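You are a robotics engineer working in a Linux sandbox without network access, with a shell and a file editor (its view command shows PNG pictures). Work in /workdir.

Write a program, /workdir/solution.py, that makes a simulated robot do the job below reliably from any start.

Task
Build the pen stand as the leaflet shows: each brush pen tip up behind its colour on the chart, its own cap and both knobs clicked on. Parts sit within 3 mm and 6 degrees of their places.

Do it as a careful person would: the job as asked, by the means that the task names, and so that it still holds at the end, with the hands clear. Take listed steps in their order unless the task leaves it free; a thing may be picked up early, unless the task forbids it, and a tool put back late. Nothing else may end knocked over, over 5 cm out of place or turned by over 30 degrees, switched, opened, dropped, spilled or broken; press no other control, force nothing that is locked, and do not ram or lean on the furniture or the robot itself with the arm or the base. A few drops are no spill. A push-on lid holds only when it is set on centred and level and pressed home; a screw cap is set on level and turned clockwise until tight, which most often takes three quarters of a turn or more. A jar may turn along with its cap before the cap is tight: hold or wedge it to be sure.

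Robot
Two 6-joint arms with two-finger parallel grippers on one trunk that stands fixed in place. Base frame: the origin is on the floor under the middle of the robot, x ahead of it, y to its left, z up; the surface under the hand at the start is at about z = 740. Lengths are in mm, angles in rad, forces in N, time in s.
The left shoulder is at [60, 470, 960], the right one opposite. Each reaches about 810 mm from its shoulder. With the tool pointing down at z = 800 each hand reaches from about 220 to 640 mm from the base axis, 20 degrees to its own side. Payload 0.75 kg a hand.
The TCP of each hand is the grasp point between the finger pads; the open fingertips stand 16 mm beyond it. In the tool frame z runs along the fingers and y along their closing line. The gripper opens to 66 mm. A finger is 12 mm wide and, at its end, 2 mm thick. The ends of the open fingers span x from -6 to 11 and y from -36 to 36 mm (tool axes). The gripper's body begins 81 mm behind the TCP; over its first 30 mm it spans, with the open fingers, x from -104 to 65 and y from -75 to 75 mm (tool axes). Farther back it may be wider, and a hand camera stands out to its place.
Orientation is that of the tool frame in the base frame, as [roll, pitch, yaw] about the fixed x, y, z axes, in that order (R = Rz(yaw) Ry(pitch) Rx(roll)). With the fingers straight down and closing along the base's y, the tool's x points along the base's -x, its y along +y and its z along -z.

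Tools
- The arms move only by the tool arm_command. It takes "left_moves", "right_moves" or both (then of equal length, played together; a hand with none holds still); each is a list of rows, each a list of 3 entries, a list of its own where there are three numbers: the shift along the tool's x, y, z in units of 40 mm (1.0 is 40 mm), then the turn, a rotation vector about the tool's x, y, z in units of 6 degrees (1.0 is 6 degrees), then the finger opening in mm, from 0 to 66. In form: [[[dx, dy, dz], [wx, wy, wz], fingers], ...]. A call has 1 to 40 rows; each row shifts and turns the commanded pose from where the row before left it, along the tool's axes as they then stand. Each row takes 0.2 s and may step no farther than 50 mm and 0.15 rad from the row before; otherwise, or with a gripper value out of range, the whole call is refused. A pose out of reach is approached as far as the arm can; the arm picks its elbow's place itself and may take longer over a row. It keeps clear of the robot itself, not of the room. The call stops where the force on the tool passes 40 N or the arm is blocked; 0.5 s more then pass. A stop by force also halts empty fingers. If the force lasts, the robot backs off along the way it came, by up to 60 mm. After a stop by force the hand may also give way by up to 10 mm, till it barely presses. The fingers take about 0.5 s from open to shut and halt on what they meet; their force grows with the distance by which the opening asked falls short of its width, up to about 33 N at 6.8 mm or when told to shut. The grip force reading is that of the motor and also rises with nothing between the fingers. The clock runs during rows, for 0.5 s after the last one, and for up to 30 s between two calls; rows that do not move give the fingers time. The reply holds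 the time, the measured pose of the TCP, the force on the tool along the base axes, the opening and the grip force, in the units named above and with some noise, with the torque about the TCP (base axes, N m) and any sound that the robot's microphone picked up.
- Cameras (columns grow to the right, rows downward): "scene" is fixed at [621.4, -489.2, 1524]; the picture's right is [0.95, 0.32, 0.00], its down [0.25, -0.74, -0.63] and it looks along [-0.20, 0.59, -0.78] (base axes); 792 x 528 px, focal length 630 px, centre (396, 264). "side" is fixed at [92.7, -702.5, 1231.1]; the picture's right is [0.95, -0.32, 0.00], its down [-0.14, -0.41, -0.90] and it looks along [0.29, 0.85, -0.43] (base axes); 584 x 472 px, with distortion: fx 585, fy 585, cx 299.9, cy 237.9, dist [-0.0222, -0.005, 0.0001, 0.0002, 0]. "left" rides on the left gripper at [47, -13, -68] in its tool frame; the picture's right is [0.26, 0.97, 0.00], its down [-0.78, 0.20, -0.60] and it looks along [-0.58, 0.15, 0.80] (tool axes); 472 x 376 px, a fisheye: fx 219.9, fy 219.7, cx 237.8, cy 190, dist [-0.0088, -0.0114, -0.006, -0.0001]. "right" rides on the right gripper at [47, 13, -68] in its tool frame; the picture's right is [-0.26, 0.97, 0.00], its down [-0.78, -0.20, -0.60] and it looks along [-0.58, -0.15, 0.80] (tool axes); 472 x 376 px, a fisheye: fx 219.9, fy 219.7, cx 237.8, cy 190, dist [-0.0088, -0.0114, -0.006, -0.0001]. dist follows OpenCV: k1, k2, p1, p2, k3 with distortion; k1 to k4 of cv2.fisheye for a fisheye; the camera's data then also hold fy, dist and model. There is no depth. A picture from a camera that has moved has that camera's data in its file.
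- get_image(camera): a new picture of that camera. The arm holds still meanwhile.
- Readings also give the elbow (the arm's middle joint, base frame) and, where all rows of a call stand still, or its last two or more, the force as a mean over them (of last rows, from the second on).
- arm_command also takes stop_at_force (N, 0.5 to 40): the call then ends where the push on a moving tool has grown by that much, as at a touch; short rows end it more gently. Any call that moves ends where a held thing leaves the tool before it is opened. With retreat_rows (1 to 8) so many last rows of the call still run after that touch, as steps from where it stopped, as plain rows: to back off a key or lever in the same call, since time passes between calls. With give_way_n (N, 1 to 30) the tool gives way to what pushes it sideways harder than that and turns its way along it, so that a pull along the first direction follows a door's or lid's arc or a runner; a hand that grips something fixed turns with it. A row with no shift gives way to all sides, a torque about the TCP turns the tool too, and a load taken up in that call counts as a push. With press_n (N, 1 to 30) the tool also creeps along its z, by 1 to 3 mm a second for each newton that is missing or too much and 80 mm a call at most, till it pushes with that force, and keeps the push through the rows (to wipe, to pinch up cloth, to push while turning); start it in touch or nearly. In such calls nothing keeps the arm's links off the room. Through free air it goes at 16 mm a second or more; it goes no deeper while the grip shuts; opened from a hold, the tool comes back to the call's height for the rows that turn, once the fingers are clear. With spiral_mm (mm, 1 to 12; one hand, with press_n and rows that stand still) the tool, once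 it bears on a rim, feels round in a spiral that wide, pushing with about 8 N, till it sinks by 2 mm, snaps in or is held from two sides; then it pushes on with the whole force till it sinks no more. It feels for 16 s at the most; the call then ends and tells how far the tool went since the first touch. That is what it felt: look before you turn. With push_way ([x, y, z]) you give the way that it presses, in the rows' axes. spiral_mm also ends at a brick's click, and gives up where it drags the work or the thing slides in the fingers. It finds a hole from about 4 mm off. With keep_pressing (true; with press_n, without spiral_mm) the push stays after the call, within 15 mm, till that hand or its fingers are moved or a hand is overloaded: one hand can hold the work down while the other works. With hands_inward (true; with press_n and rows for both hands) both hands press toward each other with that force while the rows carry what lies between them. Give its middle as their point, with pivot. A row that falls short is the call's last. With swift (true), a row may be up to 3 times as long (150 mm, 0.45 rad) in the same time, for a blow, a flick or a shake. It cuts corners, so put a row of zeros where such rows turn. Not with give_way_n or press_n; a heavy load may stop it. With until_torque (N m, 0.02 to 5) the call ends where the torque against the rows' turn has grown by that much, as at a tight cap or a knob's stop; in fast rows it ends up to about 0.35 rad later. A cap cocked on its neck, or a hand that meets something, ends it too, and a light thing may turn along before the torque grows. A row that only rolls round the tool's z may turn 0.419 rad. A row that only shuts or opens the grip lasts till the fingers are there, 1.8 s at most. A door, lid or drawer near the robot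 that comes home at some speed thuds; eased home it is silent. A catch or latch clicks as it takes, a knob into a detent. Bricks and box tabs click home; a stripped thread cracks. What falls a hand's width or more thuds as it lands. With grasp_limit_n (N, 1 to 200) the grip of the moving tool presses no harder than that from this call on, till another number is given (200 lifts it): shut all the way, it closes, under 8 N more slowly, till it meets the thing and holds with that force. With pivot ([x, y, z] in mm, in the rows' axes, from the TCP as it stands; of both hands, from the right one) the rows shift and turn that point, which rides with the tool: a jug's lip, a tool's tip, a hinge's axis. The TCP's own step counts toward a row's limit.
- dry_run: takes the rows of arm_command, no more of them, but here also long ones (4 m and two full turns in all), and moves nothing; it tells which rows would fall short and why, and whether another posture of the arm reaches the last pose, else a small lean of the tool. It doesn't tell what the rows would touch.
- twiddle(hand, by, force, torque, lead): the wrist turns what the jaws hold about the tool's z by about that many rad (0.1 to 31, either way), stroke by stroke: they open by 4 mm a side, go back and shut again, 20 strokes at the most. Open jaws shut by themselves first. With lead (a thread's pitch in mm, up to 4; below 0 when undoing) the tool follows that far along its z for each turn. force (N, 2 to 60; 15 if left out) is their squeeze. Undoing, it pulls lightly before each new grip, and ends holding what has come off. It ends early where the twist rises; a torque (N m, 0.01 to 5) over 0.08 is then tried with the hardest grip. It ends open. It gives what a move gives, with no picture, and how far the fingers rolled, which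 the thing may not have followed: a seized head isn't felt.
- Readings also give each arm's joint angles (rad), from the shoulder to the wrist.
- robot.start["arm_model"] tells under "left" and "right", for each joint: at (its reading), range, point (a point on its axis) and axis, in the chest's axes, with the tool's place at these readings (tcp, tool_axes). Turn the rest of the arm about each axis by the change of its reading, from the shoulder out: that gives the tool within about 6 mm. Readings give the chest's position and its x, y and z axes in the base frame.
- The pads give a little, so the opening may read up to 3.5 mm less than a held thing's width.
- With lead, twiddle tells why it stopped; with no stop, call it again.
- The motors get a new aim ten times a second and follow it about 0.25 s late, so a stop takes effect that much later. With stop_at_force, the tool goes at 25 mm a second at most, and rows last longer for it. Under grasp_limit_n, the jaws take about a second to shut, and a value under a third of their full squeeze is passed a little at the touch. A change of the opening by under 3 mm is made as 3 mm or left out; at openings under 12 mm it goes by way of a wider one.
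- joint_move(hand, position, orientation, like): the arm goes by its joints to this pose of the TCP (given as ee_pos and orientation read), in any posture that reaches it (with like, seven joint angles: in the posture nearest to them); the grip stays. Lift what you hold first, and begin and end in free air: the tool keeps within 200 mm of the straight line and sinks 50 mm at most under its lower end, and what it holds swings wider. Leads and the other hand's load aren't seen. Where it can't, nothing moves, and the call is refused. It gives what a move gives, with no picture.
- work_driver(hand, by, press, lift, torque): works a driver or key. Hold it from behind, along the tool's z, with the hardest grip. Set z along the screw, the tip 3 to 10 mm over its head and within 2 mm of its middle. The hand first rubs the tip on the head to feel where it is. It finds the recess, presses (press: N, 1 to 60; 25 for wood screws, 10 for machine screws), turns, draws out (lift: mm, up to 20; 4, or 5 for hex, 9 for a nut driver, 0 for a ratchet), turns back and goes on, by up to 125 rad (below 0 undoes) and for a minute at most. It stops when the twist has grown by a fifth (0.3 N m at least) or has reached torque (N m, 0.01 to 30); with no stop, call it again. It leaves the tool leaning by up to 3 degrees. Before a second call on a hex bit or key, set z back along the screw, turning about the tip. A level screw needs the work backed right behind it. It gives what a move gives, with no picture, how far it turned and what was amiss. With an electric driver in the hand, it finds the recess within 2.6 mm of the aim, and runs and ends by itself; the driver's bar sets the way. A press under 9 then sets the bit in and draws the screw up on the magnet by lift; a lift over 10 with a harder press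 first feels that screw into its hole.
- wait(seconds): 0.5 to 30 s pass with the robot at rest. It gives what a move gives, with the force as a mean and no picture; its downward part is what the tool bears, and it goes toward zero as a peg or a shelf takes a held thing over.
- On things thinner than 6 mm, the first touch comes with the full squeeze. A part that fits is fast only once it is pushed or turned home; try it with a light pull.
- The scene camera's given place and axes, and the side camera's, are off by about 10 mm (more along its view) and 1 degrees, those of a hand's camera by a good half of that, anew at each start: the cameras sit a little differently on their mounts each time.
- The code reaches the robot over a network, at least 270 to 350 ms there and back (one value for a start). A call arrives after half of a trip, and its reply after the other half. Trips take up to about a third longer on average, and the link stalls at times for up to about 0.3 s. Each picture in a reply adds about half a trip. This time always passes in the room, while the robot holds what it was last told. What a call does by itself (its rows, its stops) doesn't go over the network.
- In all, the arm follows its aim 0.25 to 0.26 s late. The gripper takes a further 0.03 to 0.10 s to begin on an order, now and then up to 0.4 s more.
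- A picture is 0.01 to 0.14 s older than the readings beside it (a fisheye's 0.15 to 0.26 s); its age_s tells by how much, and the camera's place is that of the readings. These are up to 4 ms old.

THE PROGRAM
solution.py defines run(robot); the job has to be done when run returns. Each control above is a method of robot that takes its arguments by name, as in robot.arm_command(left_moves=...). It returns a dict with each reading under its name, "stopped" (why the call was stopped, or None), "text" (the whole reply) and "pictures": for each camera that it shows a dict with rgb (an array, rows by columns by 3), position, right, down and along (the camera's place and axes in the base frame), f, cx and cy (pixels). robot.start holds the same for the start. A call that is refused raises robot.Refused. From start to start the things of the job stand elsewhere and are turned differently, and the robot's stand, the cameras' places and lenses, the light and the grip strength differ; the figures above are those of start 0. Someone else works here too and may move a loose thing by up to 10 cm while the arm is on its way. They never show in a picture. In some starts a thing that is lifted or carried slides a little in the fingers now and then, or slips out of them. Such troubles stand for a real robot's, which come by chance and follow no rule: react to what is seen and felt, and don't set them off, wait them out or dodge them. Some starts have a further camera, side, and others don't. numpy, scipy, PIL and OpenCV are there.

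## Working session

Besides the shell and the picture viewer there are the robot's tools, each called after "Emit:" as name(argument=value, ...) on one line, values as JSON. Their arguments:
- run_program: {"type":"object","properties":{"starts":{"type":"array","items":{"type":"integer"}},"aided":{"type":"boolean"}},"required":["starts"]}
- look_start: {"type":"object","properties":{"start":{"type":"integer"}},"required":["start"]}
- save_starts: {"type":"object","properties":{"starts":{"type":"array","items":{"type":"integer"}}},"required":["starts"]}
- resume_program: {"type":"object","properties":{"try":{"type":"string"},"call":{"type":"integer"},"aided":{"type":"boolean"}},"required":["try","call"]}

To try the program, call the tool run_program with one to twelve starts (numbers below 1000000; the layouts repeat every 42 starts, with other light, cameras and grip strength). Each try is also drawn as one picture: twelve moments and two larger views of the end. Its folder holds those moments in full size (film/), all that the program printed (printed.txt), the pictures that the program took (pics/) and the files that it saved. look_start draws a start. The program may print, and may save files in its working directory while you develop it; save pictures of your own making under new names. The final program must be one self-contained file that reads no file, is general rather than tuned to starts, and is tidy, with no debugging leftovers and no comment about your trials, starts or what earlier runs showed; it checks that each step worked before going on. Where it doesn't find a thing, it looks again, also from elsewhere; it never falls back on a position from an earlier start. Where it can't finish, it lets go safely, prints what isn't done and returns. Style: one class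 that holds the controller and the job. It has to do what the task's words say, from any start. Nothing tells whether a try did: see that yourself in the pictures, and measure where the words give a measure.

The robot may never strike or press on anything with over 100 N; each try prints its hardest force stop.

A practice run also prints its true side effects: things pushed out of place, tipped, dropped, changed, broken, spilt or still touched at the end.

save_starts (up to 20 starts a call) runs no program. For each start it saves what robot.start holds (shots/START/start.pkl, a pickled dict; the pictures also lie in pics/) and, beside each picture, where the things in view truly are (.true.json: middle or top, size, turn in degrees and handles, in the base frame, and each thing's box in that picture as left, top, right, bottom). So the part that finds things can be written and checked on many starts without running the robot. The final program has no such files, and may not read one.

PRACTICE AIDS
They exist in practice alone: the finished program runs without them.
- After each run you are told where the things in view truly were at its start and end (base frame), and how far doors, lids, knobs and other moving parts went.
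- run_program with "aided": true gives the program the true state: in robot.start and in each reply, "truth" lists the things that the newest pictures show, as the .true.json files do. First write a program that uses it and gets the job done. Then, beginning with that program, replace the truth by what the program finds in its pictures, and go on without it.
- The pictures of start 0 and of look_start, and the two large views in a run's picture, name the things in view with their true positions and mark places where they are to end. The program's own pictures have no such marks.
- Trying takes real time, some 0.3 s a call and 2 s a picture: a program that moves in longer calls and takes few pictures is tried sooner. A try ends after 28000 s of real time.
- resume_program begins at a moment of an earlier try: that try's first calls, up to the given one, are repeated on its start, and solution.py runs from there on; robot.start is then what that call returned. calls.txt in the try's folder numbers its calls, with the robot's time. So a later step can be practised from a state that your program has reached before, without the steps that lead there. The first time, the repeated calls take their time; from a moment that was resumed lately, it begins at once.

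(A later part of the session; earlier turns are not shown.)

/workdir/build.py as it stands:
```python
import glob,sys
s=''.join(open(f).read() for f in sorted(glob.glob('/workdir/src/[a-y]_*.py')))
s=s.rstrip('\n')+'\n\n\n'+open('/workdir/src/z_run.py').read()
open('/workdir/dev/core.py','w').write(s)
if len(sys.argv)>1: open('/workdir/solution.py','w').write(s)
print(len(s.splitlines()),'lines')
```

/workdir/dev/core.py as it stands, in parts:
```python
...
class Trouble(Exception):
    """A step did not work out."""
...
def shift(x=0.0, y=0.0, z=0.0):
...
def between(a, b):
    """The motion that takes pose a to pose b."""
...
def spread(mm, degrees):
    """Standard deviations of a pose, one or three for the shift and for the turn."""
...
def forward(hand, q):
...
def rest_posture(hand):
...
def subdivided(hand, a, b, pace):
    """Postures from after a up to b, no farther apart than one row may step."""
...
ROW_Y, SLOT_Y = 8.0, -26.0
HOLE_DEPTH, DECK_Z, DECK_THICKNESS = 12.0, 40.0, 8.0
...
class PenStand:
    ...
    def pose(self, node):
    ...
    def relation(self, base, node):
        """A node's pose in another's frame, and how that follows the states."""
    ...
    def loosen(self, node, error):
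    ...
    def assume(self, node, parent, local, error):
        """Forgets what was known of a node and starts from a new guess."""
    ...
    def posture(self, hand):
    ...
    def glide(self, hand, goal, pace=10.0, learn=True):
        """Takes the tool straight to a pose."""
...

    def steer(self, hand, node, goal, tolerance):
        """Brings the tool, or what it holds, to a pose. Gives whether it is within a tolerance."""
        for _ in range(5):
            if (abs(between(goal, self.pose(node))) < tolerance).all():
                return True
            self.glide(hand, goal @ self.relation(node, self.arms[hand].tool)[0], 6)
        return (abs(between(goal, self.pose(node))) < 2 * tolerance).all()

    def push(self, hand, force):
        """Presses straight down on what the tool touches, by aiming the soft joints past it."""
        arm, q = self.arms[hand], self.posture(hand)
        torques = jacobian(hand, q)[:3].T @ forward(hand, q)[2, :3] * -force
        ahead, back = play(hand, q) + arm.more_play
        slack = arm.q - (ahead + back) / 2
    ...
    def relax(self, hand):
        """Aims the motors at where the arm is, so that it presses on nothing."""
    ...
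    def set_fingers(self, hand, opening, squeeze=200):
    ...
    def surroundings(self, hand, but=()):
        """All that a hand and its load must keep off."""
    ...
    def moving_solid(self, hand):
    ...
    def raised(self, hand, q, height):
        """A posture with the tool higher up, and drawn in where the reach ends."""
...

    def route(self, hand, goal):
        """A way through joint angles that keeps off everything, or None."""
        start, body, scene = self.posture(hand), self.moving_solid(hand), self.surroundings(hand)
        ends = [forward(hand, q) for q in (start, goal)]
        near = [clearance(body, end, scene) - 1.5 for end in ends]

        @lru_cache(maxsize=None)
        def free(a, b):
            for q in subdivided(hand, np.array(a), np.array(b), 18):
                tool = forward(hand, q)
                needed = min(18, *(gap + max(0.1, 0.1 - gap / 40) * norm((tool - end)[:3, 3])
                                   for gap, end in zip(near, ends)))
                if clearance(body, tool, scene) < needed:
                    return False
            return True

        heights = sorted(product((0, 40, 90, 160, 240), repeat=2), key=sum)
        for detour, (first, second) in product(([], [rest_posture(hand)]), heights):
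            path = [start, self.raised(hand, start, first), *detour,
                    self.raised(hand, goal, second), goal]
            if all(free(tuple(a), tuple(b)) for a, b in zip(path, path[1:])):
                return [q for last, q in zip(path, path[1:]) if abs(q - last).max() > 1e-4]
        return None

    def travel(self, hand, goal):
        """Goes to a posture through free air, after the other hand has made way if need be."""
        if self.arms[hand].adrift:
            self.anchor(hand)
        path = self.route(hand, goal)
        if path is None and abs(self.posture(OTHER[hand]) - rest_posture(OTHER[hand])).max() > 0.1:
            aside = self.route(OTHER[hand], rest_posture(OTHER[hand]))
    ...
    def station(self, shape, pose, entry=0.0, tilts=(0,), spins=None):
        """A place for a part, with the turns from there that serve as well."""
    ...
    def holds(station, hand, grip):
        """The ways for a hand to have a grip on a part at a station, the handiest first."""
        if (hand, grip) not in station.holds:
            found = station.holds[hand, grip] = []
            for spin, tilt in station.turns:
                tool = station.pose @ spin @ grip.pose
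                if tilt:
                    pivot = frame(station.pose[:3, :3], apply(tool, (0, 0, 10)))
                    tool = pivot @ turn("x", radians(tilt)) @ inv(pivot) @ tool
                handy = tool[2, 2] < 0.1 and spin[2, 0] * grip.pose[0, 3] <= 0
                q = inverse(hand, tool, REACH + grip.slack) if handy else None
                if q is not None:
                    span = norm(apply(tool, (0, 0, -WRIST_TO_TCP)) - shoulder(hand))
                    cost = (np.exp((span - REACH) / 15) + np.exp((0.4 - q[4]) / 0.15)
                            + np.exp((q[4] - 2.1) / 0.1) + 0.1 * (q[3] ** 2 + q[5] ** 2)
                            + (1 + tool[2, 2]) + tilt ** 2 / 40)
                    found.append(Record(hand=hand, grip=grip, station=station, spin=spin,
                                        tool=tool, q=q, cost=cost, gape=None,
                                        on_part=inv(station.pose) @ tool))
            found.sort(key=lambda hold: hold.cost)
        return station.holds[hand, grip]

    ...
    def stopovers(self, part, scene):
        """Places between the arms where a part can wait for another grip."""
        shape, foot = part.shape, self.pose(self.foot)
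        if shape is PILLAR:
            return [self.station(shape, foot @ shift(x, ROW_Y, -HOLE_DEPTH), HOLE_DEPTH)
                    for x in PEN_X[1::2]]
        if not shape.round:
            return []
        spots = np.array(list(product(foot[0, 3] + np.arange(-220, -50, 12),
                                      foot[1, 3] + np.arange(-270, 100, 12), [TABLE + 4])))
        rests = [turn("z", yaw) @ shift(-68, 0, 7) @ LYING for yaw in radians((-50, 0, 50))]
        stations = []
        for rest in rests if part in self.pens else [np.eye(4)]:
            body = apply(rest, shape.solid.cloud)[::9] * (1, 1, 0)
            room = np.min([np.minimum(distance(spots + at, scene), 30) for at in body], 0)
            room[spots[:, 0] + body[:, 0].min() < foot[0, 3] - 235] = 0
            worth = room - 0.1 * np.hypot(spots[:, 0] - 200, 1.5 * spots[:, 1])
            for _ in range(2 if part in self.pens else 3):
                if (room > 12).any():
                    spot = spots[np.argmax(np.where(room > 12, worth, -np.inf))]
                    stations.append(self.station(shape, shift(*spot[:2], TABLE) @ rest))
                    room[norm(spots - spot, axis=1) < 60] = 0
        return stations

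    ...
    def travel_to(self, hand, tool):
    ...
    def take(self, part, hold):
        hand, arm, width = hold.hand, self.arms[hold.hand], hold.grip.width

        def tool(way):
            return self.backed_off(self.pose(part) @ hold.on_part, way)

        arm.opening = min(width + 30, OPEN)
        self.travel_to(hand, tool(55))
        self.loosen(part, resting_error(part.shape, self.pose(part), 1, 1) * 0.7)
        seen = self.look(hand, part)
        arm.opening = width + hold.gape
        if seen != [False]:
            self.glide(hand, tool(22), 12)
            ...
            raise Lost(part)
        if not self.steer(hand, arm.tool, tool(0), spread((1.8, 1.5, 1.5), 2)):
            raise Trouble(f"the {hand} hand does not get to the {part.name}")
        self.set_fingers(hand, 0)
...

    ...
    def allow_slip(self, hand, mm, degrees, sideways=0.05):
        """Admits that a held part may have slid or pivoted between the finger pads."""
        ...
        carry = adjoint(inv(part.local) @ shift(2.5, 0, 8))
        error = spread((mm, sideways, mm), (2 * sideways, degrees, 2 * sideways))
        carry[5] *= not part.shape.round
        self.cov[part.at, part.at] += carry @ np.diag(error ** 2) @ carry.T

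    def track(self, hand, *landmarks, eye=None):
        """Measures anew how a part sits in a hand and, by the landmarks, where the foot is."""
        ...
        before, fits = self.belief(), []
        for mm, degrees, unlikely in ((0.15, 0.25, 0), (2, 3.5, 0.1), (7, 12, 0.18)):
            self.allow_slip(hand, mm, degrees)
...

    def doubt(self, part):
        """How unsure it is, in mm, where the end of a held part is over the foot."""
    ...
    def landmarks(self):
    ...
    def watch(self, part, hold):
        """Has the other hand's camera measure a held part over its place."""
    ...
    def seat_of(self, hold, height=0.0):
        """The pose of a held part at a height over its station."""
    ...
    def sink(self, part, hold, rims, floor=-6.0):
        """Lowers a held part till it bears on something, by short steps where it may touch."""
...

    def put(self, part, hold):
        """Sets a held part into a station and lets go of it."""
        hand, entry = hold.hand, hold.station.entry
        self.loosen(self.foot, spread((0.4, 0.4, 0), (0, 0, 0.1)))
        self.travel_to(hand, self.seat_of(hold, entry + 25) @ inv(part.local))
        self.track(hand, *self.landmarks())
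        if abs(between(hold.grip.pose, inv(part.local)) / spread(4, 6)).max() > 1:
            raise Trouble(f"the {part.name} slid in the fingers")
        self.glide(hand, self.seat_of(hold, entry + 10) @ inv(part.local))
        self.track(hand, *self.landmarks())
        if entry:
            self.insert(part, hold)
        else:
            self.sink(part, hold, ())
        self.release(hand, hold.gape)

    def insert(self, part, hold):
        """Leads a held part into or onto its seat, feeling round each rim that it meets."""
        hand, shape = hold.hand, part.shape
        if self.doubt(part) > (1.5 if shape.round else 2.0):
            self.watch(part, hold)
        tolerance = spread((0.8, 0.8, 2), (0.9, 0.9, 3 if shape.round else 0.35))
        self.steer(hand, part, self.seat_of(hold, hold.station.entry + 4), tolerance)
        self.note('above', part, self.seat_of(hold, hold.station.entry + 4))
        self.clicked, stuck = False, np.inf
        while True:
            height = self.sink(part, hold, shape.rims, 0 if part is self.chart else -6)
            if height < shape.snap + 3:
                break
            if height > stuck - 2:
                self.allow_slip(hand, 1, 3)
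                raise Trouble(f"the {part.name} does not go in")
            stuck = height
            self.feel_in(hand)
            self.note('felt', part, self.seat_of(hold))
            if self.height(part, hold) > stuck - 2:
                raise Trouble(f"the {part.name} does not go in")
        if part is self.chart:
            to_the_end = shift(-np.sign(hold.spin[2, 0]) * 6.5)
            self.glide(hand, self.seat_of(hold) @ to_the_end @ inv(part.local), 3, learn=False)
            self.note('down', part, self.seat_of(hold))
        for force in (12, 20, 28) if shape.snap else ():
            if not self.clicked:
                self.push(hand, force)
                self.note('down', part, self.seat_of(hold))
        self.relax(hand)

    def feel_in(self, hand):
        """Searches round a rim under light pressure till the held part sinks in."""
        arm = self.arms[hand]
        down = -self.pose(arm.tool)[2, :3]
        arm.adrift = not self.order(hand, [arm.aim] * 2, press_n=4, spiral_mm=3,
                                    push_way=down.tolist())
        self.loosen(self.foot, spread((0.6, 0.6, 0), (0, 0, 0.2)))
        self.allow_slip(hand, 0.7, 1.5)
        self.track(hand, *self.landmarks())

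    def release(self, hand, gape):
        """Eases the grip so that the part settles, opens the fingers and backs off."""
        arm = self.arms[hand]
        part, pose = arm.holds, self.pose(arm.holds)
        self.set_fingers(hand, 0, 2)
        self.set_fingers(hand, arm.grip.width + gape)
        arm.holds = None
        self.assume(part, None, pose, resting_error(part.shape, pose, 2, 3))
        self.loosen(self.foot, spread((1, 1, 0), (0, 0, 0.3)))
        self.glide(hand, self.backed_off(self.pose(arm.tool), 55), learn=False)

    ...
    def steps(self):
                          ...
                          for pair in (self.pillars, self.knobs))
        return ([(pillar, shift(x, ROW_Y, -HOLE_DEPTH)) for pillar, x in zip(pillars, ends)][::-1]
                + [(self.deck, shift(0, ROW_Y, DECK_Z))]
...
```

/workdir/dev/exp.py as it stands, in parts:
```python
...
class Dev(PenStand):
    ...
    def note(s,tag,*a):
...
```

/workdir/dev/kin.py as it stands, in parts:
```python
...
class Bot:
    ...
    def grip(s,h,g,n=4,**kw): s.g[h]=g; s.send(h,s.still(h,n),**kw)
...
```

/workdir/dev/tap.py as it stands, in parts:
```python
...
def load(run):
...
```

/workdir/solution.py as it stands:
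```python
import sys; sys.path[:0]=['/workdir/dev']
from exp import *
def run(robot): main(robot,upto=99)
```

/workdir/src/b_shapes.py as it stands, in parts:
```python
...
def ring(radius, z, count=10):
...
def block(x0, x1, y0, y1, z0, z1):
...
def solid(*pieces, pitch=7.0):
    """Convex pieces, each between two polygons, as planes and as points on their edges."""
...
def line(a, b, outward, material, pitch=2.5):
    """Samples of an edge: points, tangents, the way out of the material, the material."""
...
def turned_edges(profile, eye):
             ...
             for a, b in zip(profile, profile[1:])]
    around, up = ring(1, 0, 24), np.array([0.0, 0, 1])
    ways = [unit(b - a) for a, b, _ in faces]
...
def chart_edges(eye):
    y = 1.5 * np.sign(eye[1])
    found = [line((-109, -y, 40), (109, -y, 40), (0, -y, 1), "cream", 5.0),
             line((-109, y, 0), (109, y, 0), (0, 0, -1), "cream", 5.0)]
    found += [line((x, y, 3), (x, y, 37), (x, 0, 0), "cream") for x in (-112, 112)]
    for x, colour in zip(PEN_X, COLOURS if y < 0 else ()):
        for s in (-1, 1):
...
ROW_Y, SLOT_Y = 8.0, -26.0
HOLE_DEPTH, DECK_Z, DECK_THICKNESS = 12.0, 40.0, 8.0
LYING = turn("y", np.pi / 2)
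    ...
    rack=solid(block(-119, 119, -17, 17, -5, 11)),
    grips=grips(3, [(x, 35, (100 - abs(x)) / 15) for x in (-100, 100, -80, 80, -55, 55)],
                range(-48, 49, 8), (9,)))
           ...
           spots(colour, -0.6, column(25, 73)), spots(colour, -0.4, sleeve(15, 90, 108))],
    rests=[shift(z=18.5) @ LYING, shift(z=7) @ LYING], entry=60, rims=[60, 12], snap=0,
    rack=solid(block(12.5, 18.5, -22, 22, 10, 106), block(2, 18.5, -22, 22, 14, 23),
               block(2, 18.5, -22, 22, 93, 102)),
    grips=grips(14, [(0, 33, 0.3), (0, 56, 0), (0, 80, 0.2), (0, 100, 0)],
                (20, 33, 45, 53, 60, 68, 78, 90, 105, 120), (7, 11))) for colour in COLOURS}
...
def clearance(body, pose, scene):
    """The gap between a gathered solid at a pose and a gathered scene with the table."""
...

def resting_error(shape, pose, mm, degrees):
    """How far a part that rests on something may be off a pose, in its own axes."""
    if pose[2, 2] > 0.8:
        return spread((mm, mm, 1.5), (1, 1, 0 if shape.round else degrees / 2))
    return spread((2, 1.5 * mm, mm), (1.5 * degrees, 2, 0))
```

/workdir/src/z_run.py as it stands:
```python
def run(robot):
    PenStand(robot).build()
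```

View /workdir/v/a.png

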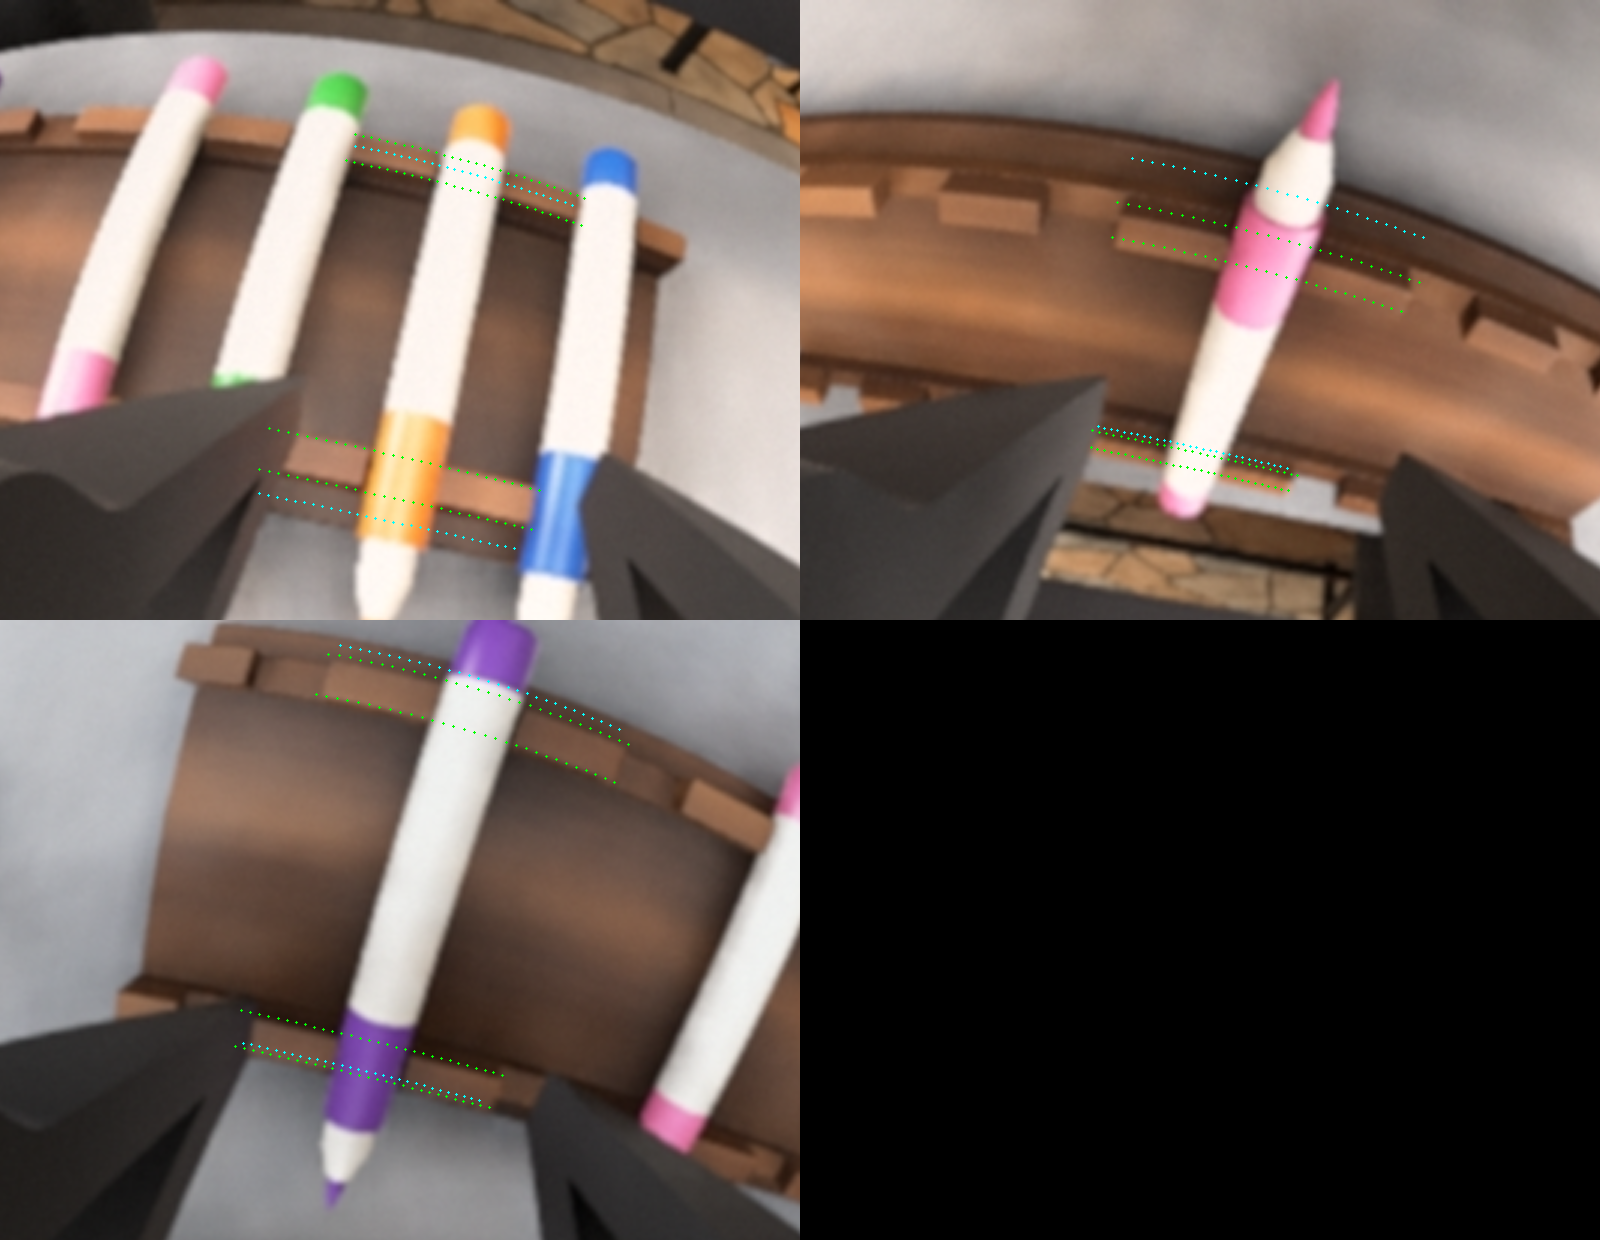

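```bash
cd /workdir; cat > dev/ed.py <<'E'
import glob
def sub(a,b,f=None,n=1):
    fs=[x for x in sorted(glob.glob('/workdir/src/*.py')) if a in open(x).read()]
    assert len(fs)==1,(fs,a)
    s=open(fs[0]).read(); assert n!=1 or s.count(a)==1,(s.count(a),a); open(fs[0],'w').write(s.replace(a,b))
def method(name,text):
    import re
    for x in sorted(glob.glob('/workdir/src/*.py')):
        s=open(x).read(); m=re.search(r'^    def '+name+r'\(.*?(?=^    (def |@|# ---)|\Z)',s,re.S|re.M)
        if m: open(x,'w').write(s[:m.start()]+(text.strip('\n')+'\n\n' if text else '')+s[m.end():]); return
    assert 0,name
E
python3 - <<'E'
import sys; sys.path.insert(0,'/workdir/dev')
from ed import *
sub('HOLE_DEPTH, DECK_Z, DECK_THICKNESS = 12.0, 40.0, 8.0','HOLE_DEPTH, PEG_LENGTH, DECK_Z, DECK_THICKNESS = 14.0, 12.0, 40.0, 8.0')
sub('''foot @ shift(x, ROW_Y, -HOLE_DEPTH), HOLE_DEPTH)''','''foot @ shift(x, ROW_Y, -PEG_LENGTH), PEG_LENGTH)''')
sub('''(pillar, shift(x, ROW_Y, -HOLE_DEPTH))''','''(pillar, shift(x, ROW_Y, -PEG_LENGTH))''')
sub('entry=60, rims=[60, 12], snap=0,','entry=62, rims=[62, 14], snap=0,')
sub('''block(2, 18.5, -22, 22, 14, 23),
               block(2, 18.5, -22, 22, 93, 102)),''','''block(0, 18.5, -22, 22, 13, 24),
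               block(0, 18.5, -22, 22, 92, 103)),''')
sub('''[(0, 33, 0.3), (0, 56, 0), (0, 80, 0.2), (0, 100, 0)]''','''[(0, 36, 0.3), (0, 56, 0), (0, 75, 0.2), (0, 81, 0.2), (0, 100, 0)]''')
sub('''    found = [line((-109, -y, 40), (109, -y, 40), (0, -y, 1), "cream", 5.0),
             line((-109, y, 0), (109, y, 0), (0, 0, -1), "cream", 5.0)]
    found += [line((x, y, 3), (x, y, 37), (x, 0, 0), "cream") for x in (-112, 112)]
''','''    found = [line((-109, -y, 40), (109, -y, 40), (0, -y, 1), "cream", 5.0)]
    found += [line((x, y, 15), (x, y, 38), (x, 0, 0), "cream") for x in (-112, 112)]
''')
sub('''[(x, 35, (100 - abs(x)) / 15) for x in (-100, 100, -80, 80, -55, 55)],''','''[(x, z, (100 - abs(x)) / 15 + (z - 27) / 10)
                    for x in (-100, 100, -80, 80, -55, 55) for z in (27, 31, 35)],''')
sub('''        return spread((mm, mm, 1.5), (1, 1, 0 if shape.round else degrees / 2))
    return spread((2, 1.5 * mm, mm), (1.5 * degrees, 2, 0))''','''        return spread((mm, mm, unevenness),
                      (unevenness, unevenness, 0 if shape.round else degrees / 2))
    return spread((unevenness, 1.5 * mm, mm), (1.5 * degrees, unevenness, 0))''')
sub('''def resting_error(shape, pose, mm, degrees):''','''def resting_error(shape, pose, mm, degrees, unevenness=0.4):''')
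sub('''self.loosen(part, resting_error(part.shape, self.pose(part), 1, 1) * 0.7)''','''self.loosen(part, resting_error(part.shape, self.pose(part), 1, 0.7, 0.2))''')
sub('''        self.assume(part, None, pose, resting_error(part.shape, pose, 2, 3))
''','''        self.assume(part, None, pose, resting_error(part.shape, pose, 2, 3, unevenness))
''')
sub('''    def release(self, hand, gape):''','''    def release(self, hand, gape, unevenness=3.0):''')
sub('''        part, pose = arm.holds, self.pose(arm.holds)
        self.set_fingers(hand, 0, 2)''','''        part, pose = arm.holds, self.pose(arm.holds)
        self.set_fingers(hand, 0, 2)''')
sub('tool[2, 2] < 0.1 and spin','tool[2, 2] < 0.1 + grip.slack / 10 and spin')
sub('''    around, up = ring(1, 0, 24), np.array([0.0, 0, 1])''','''    around, up = ring(1, 0, 36), np.array([0.0, 0, 1])''')
method('steer','''
    def steer(self, hand, node, goal, tolerance):
        """Brings the tool, or what it holds, to a pose. Gives by how much it is still off."""
        off = between(goal, self.pose(node))
        for _ in range(5):
            if (abs(off) < tolerance).all():
                break
            self.glide(hand, goal @ self.relation(node, self.arms[hand].tool)[0], 6)
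            last, off = off, between(goal, self.pose(node))
            if norm(off[:3]) > 2.5 and norm((off - last)[:3]) < 0.6:
                break
        return off
''')
sub('''        if not self.steer(hand, arm.tool, tool(0), spread((1.8, 1.5, 1.5), 2)):
''','''        off = self.steer(hand, arm.tool, tool(0), spread((1.8, 1.5, 1.5), 2))
        if (abs(off) > spread((4, 3, 4), 4)).any():
''')
method('route','''
    def route(self, hand, goal):
        """A way through joint angles that keeps off everything, or None."""
        start, body, scene = self.posture(hand), self.moving_solid(hand), self.surroundings(hand)
        ends = [forward(hand, q) for q in (start, goal)]
        near = [clearance(body, end, scene) - 1.5 for end in ends]

        @lru_cache(maxsize=None)
        def margin(a, b):
            """The least gap along a leg, but for the stretches that leave a tight end."""
            least = np.inf
            for q in subdivided(hand, np.array(a), np.array(b), 18):
                tool = forward(hand, q)
                gap = clearance(body, tool, scene)
                if gap < min(there + max(0.1, 0.1 - there / 40) * norm((tool - end)[:3, 3])
                             for there, end in zip(near, ends)):
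                    least = min(least, gap)
                if least < 4:
                    break
            return least

        ladders = [[q] + [self.raised(hand, q, height) for height in (40, 90, 160, 240)]
                   for q in (start, goal)]
        rungs = sorted(product(range(5), repeat=2), key=sum)
        for needed, detour, (up, down) in product((18, 10, 4), ([], [rest_posture(hand)]), rungs):
            path = ladders[0][:up + 1] + detour + ladders[1][down::-1]
            if all(margin(tuple(a), tuple(b)) >= needed for a, b in zip(path, path[1:])):
                return [q for last, q in zip(path, path[1:]) if abs(q - last).max() > 1e-4]
        return None
''')
sub('''        error = spread((mm, sideways, mm), (2 * sideways, degrees, 2 * sideways))
''','''        # A stubby part has no lever to pivot by.
        degrees *= min(np.ptp(part.shape.solid.cloud, axis=0).max() / 70, 1) ** 2
        error = spread((mm, sideways, mm), (2 * sideways, degrees, 2 * sideways))
''')
sub('''((0.15, 0.25, 0), (2, 3.5, 0.1), (7, 12, 0.18))''','''((0.15, 0.25, 0), (2, 0.5, 0.05), (2, 4, 0.12), (7, 12, 0.2))''')
method('put','''
    def put(self, part, hold):
        """Sets a held part into a station and lets go of it."""
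        hand, entry = hold.hand, hold.station.entry
        self.loosen(self.foot, spread((0.4, 0.4, 0), (0, 0, 0.1)))
        self.travel_to(hand, self.seat_of(hold, entry + 25) @ inv(part.local))
        self.track(hand, *self.landmarks())
        if abs(between(hold.grip.pose, inv(part.local)) / spread(4, 6)).max() > 1:
            raise Trouble(f"the {part.name} slid in the fingers")
        self.glide(hand, self.seat_of(hold, entry + 10) @ inv(part.local))
        self.track(hand, *self.landmarks())
        if entry:
            self.insert(part, hold)
            self.release(hand, hold.gape)
        else:
            self.sink(part, hold, ())
            self.release(hand, hold.gape)
            rest = self.seat_of(hold)
            rest[:2, 3] = part.local[:2, 3]
            self.assume(part, None, rest, resting_error(part.shape, rest, 2, 3))
''')
method('insert','''
    def insert(self, part, hold):
        """Leads a held part into or onto its seat, feeling round each rim that it meets."""
        hand, shape, height = hold.hand, part.shape, hold.station.entry
        floor, home = 0 if part is self.chart else -6, shape.snap + 3
        tolerance = spread((0.8, 0.8, 2), (0.9, 0.9, 3 if shape.round else 0.35))
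        self.clicked = False
        for attempt in range(4):
            if attempt:
                self.allow_slip(hand, 0.7, 2)
                self.glide(hand, shift(z=7) @ self.pose(self.arms[hand].tool), learn=False)
                self.track(hand, *self.landmarks())
                height = min(rim for rim in (*shape.rims, hold.station.entry)
                             if rim > min(height - 5, hold.station.entry - 1))
            if self.doubt(part) > (0.7 if attempt else 1.3):
                self.watch(part, hold)
            self.steer(hand, part, self.seat_of(hold, height + 4), tolerance)
            self.note('above', part, self.seat_of(hold, height + 4))
            height = self.sink(part, hold, shape.rims, floor)
            if height > home:
                self.feel_in(hand)
                self.note('felt', part, self.seat_of(hold))
                sank, height = height - self.height(part, hold), self.height(part, hold)
                if sank > 2:
                    height = self.sink(part, hold, shape.rims, floor)
            if height < home:
                break
        else:
            raise Trouble(f"the {part.name} does not go in")
        if part is self.chart:
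            to_the_end = shift(-np.sign(hold.spin[2, 0]) * 6.5)
            self.glide(hand, self.seat_of(hold) @ to_the_end @ inv(part.local), 3, learn=False)
            self.note('down', part, self.seat_of(hold))
        for force in (12, 20, 28) if shape.snap else ():
            if not self.clicked:
                self.push(hand, force)
                self.note('down', part, self.seat_of(hold))
        self.relax(hand)
''')
E
python3 build.py; python3 - <<'E'
import pickle
for r in ('021_start14','021_start24','021_start27'): print(r,list(pickle.load(open(f'/workdir/runs/{r}/snaps.pkl','rb'))) if 0 else '')
E
grep -h "done" runs/021_start14/notes.txt | tail -n 2
```

```text
1797 lines
021_start14 
021_start24 
021_start27 
[528] === done blue pen 988
[561] === done purple pen 1048
```

```bash
cd /workdir; ls; wc -l src/*; cat solution.py; cat dev/exp.py
```

```text
__pycache__
build.py
dev
pics
runs
shots
solution.py
src
start0
util.py
v
  193 src/a_geometry.py
  317 src/b_shapes.py
  160 src/c_pictures.py
  238 src/d_filter.py
  216 src/e_motion.py
  156 src/f_find.py
  130 src/g_plan.py
  230 src/h_work.py
  153 src/i_job.py
    2 src/z_run.py
 1795 total
import sys; sys.path[:0]=['/workdir/dev']
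from exp import *
def run(robot): main(robot,upto=99)
import sys; sys.path[:0]=['/workdir/dev']
from tap import *
import os
def err(ps,node,goal):
    T=ps.pose(node); e=between(goal,T); return np.r_[T[:3,3]-goal[:3,3],np.degrees(goal[:3,:3]@e[3:])]
def f(x):
    if isinstance(x,np.ndarray): return '['+' '.join(f'{v:.1f}' for v in x.ravel())+']'
    if isinstance(x,float): return f'{x:.2f}'
    return str(x)
class Dev(PenStand):
    base=0
    def n(s): return s.robot.n+s.base
    def log(s,*a): open('notes.txt','a').write(f'[{s.n()}] '+' '.join(map(f,a))+'\n')
    def note(s,tag,*a):
        if tag=='track':
            view,part,marks,fits=a; s.picture(view,[*marks,part]); h=s.holder(part); e=between(inv(s.arms[h].grip.pose),part.local)
            return s.log(' track',view.hand[0],*[f'{r or 0:.2f}' for n,r in s.shown if n is not part],fits,np.r_[e[:3],np.degrees(e[3:])],'doubt',s.doubt(part),'w',s.arms[h].width,s.truth(part))
        if tag in('above','down','felt','in'):
            h=s.holder(a[0]); return s.log(' ',tag,err(s,*a),'F',s.force(h))
        if tag=='plan':
            part,hold,fin=a; g=hold.grip.pose
            return s.log('plan',part.name,'put' if s.holder(part) else 'take','GOAL' if fin else '',hold.hand,'grip',np.degrees(np.arccos(-g[2,2])),g[:3,3],'lean',np.degrees(np.arccos(-hold.tool[2,2])),'q',np.degrees(hold.q).round(),'gape',hold.gape,'cost',hold.cost)
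        s.log(tag,*a)
        if tag=='TROUBLE': print(s.n(),a[0])
    def order(s,hand,*a,**k):
        r=super().order(hand,*a,**k)
        t=[l[:90] for l in s.reading['text'].splitlines() if not l.startswith(('left','right','chest','time','stops so'))]
        if t: s.log('   TEXT',t)
        return r
    def truth(s,part):
        T=s.robot.log[-1][2].get('truth') or []; c=apply(s.pose(part),(part.shape.solid.cloud.max(0)+part.shape.solid.cloud.min(0))/2)
        key=part.name.replace(' pen',' brush pen').replace(' cap',' brush pen cap')
        T=[t for t in T if t['name'].endswith(key)]
        if not T: return ''
        t=min(T,key=lambda t:norm(c-t['centre'])); return f"true {[int(v) for v in t['centre']]} t{t.get('tilt')} est {f(c)}"
    def take_view(s,hand):
        s.shown=[]; s.last=super().take_view(hand); s.seen.append((s.n(),hand,s.flat(),{h:(a.width,a.holds and s.nodes.index(a.holds)) for h,a in s.arms.items()})); return s.last
    def flat(s):
        c,n,a=s.belief(); return c.astype('f4'),[(p if p is None or isinstance(p,str) else s.nodes.index(p),l) for p,l in n],a
    def unflat(s,b): s.believe((b[0].astype(float),[(s.nodes[p] if isinstance(p,int) else p,l) for p,l in b[1]],b[2]))
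    def match(s,view,node,*a,**k):
        r=super().match(view,node,*a,**k); s.shown.append((node,r)); return r
    def picture(s,view,nodes):
        im=draw(s,view,nodes); cv2.putText(im,f'{s.n()} {view.hand} '+' '.join(f'{n.name} {x or 0:.2f}' for n,x in s.shown),(5,25),0,.8,(0,255,255),2)
        cv2.imwrite(f'look_{s.n():04d}.jpg',im[...,::-1])
    def look(s,hand,*nodes):
        r=super().look(hand,*nodes); s.picture(s.last,nodes); s.log(' look',hand[0],*[f'{n.name} {x and round(x,2)}' for n,x in s.shown],s.truth(nodes[-1])); return r
    def force(s,h): return np.array(s.reading.get(h+'_mean force') or s.reading[h+'_ft_force'])
    def install(s,part,place):
        s.snaps[s.n()]=s.snapshot(part); t=s.reading['time']
        super().install(part,place); s.log('=== done',part.name,round(s.reading['time']))
    def snapshot(s,part):
        ix=lambda n:n if n is None or isinstance(n,str) else s.nodes.index(n)
        return dict(part=s.nodes.index(part),cov=s.cov.copy(),nodes=[(ix(n.parent),n.local) for n in s.nodes],furniture=s.furniture,
            arms={h:{k:np.copy(v) if isinstance(v,np.ndarray) else v for k,v in vars(a).items() if k in('q','width','opening','offsets','aim','more_play')} for h,a in s.arms.items()},
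            lenses=s.lenses,steps=[(ix(p),T) for p,T in s.todo])
    def restore(s,S):
        s.cov=S['cov']; s.furniture=S['furniture']; s.lenses=S['lenses']
        for n,(p,l) in zip(s.nodes,S['nodes']): n.parent=s.nodes[p] if isinstance(p,int) else p; n.local=l
        for h,a in s.arms.items(): vars(a).update(S['arms'][h])
        s.todo=[(s.nodes[i],T) for i,T in S['steps']]
        return [p for p,_ in s.todo].index(s.nodes[S['part']])
    def steps(s):
        s.todo=super().steps(); return s.todo
def main(robot,upto=99,resume=None,hook=None):
    tap=Tap(robot); t0=time.time()
    if resume:
        S=pickle.load(open(f'/workdir/runs/{resume[0]}/snaps.pkl','rb'))[resume[1]]; tap.start={**robot.start,'pictures':S['lenses']}
    ps=Dev(tap); ps.snaps={}; ps.seen=[]; ps.shown=[]
    try:
        if resume: ps.base=resume[1]; k=ps.restore(S)
        elif upto==99: ps.build(); k=99
        elif upto==0:
            V=ps.calibrate(); [ps.find(p,V) for p in [ps.deck,ps.chart,*ps.pens,*ps.pillars,*ps.knobs,*ps.caps]]; ps.furnish(); ps.steps(); k=0
        else: ps.explore(); ps.steps(); k=0
        if hook: hook(ps)
        for p,T in ps.todo[k:upto]: ps.install(p,T)
    except Exception: traceback.print_exc(file=sys.stdout,limit=-3)
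    print('calls',tap.n,'real',round(time.time()-t0),'robot',round(tap.spent))
    pickle.dump(ps.snaps,open('snaps.pkl','wb')); tap.dump(base=ps.base,seen=ps.seen,belief=ps.flat())
```

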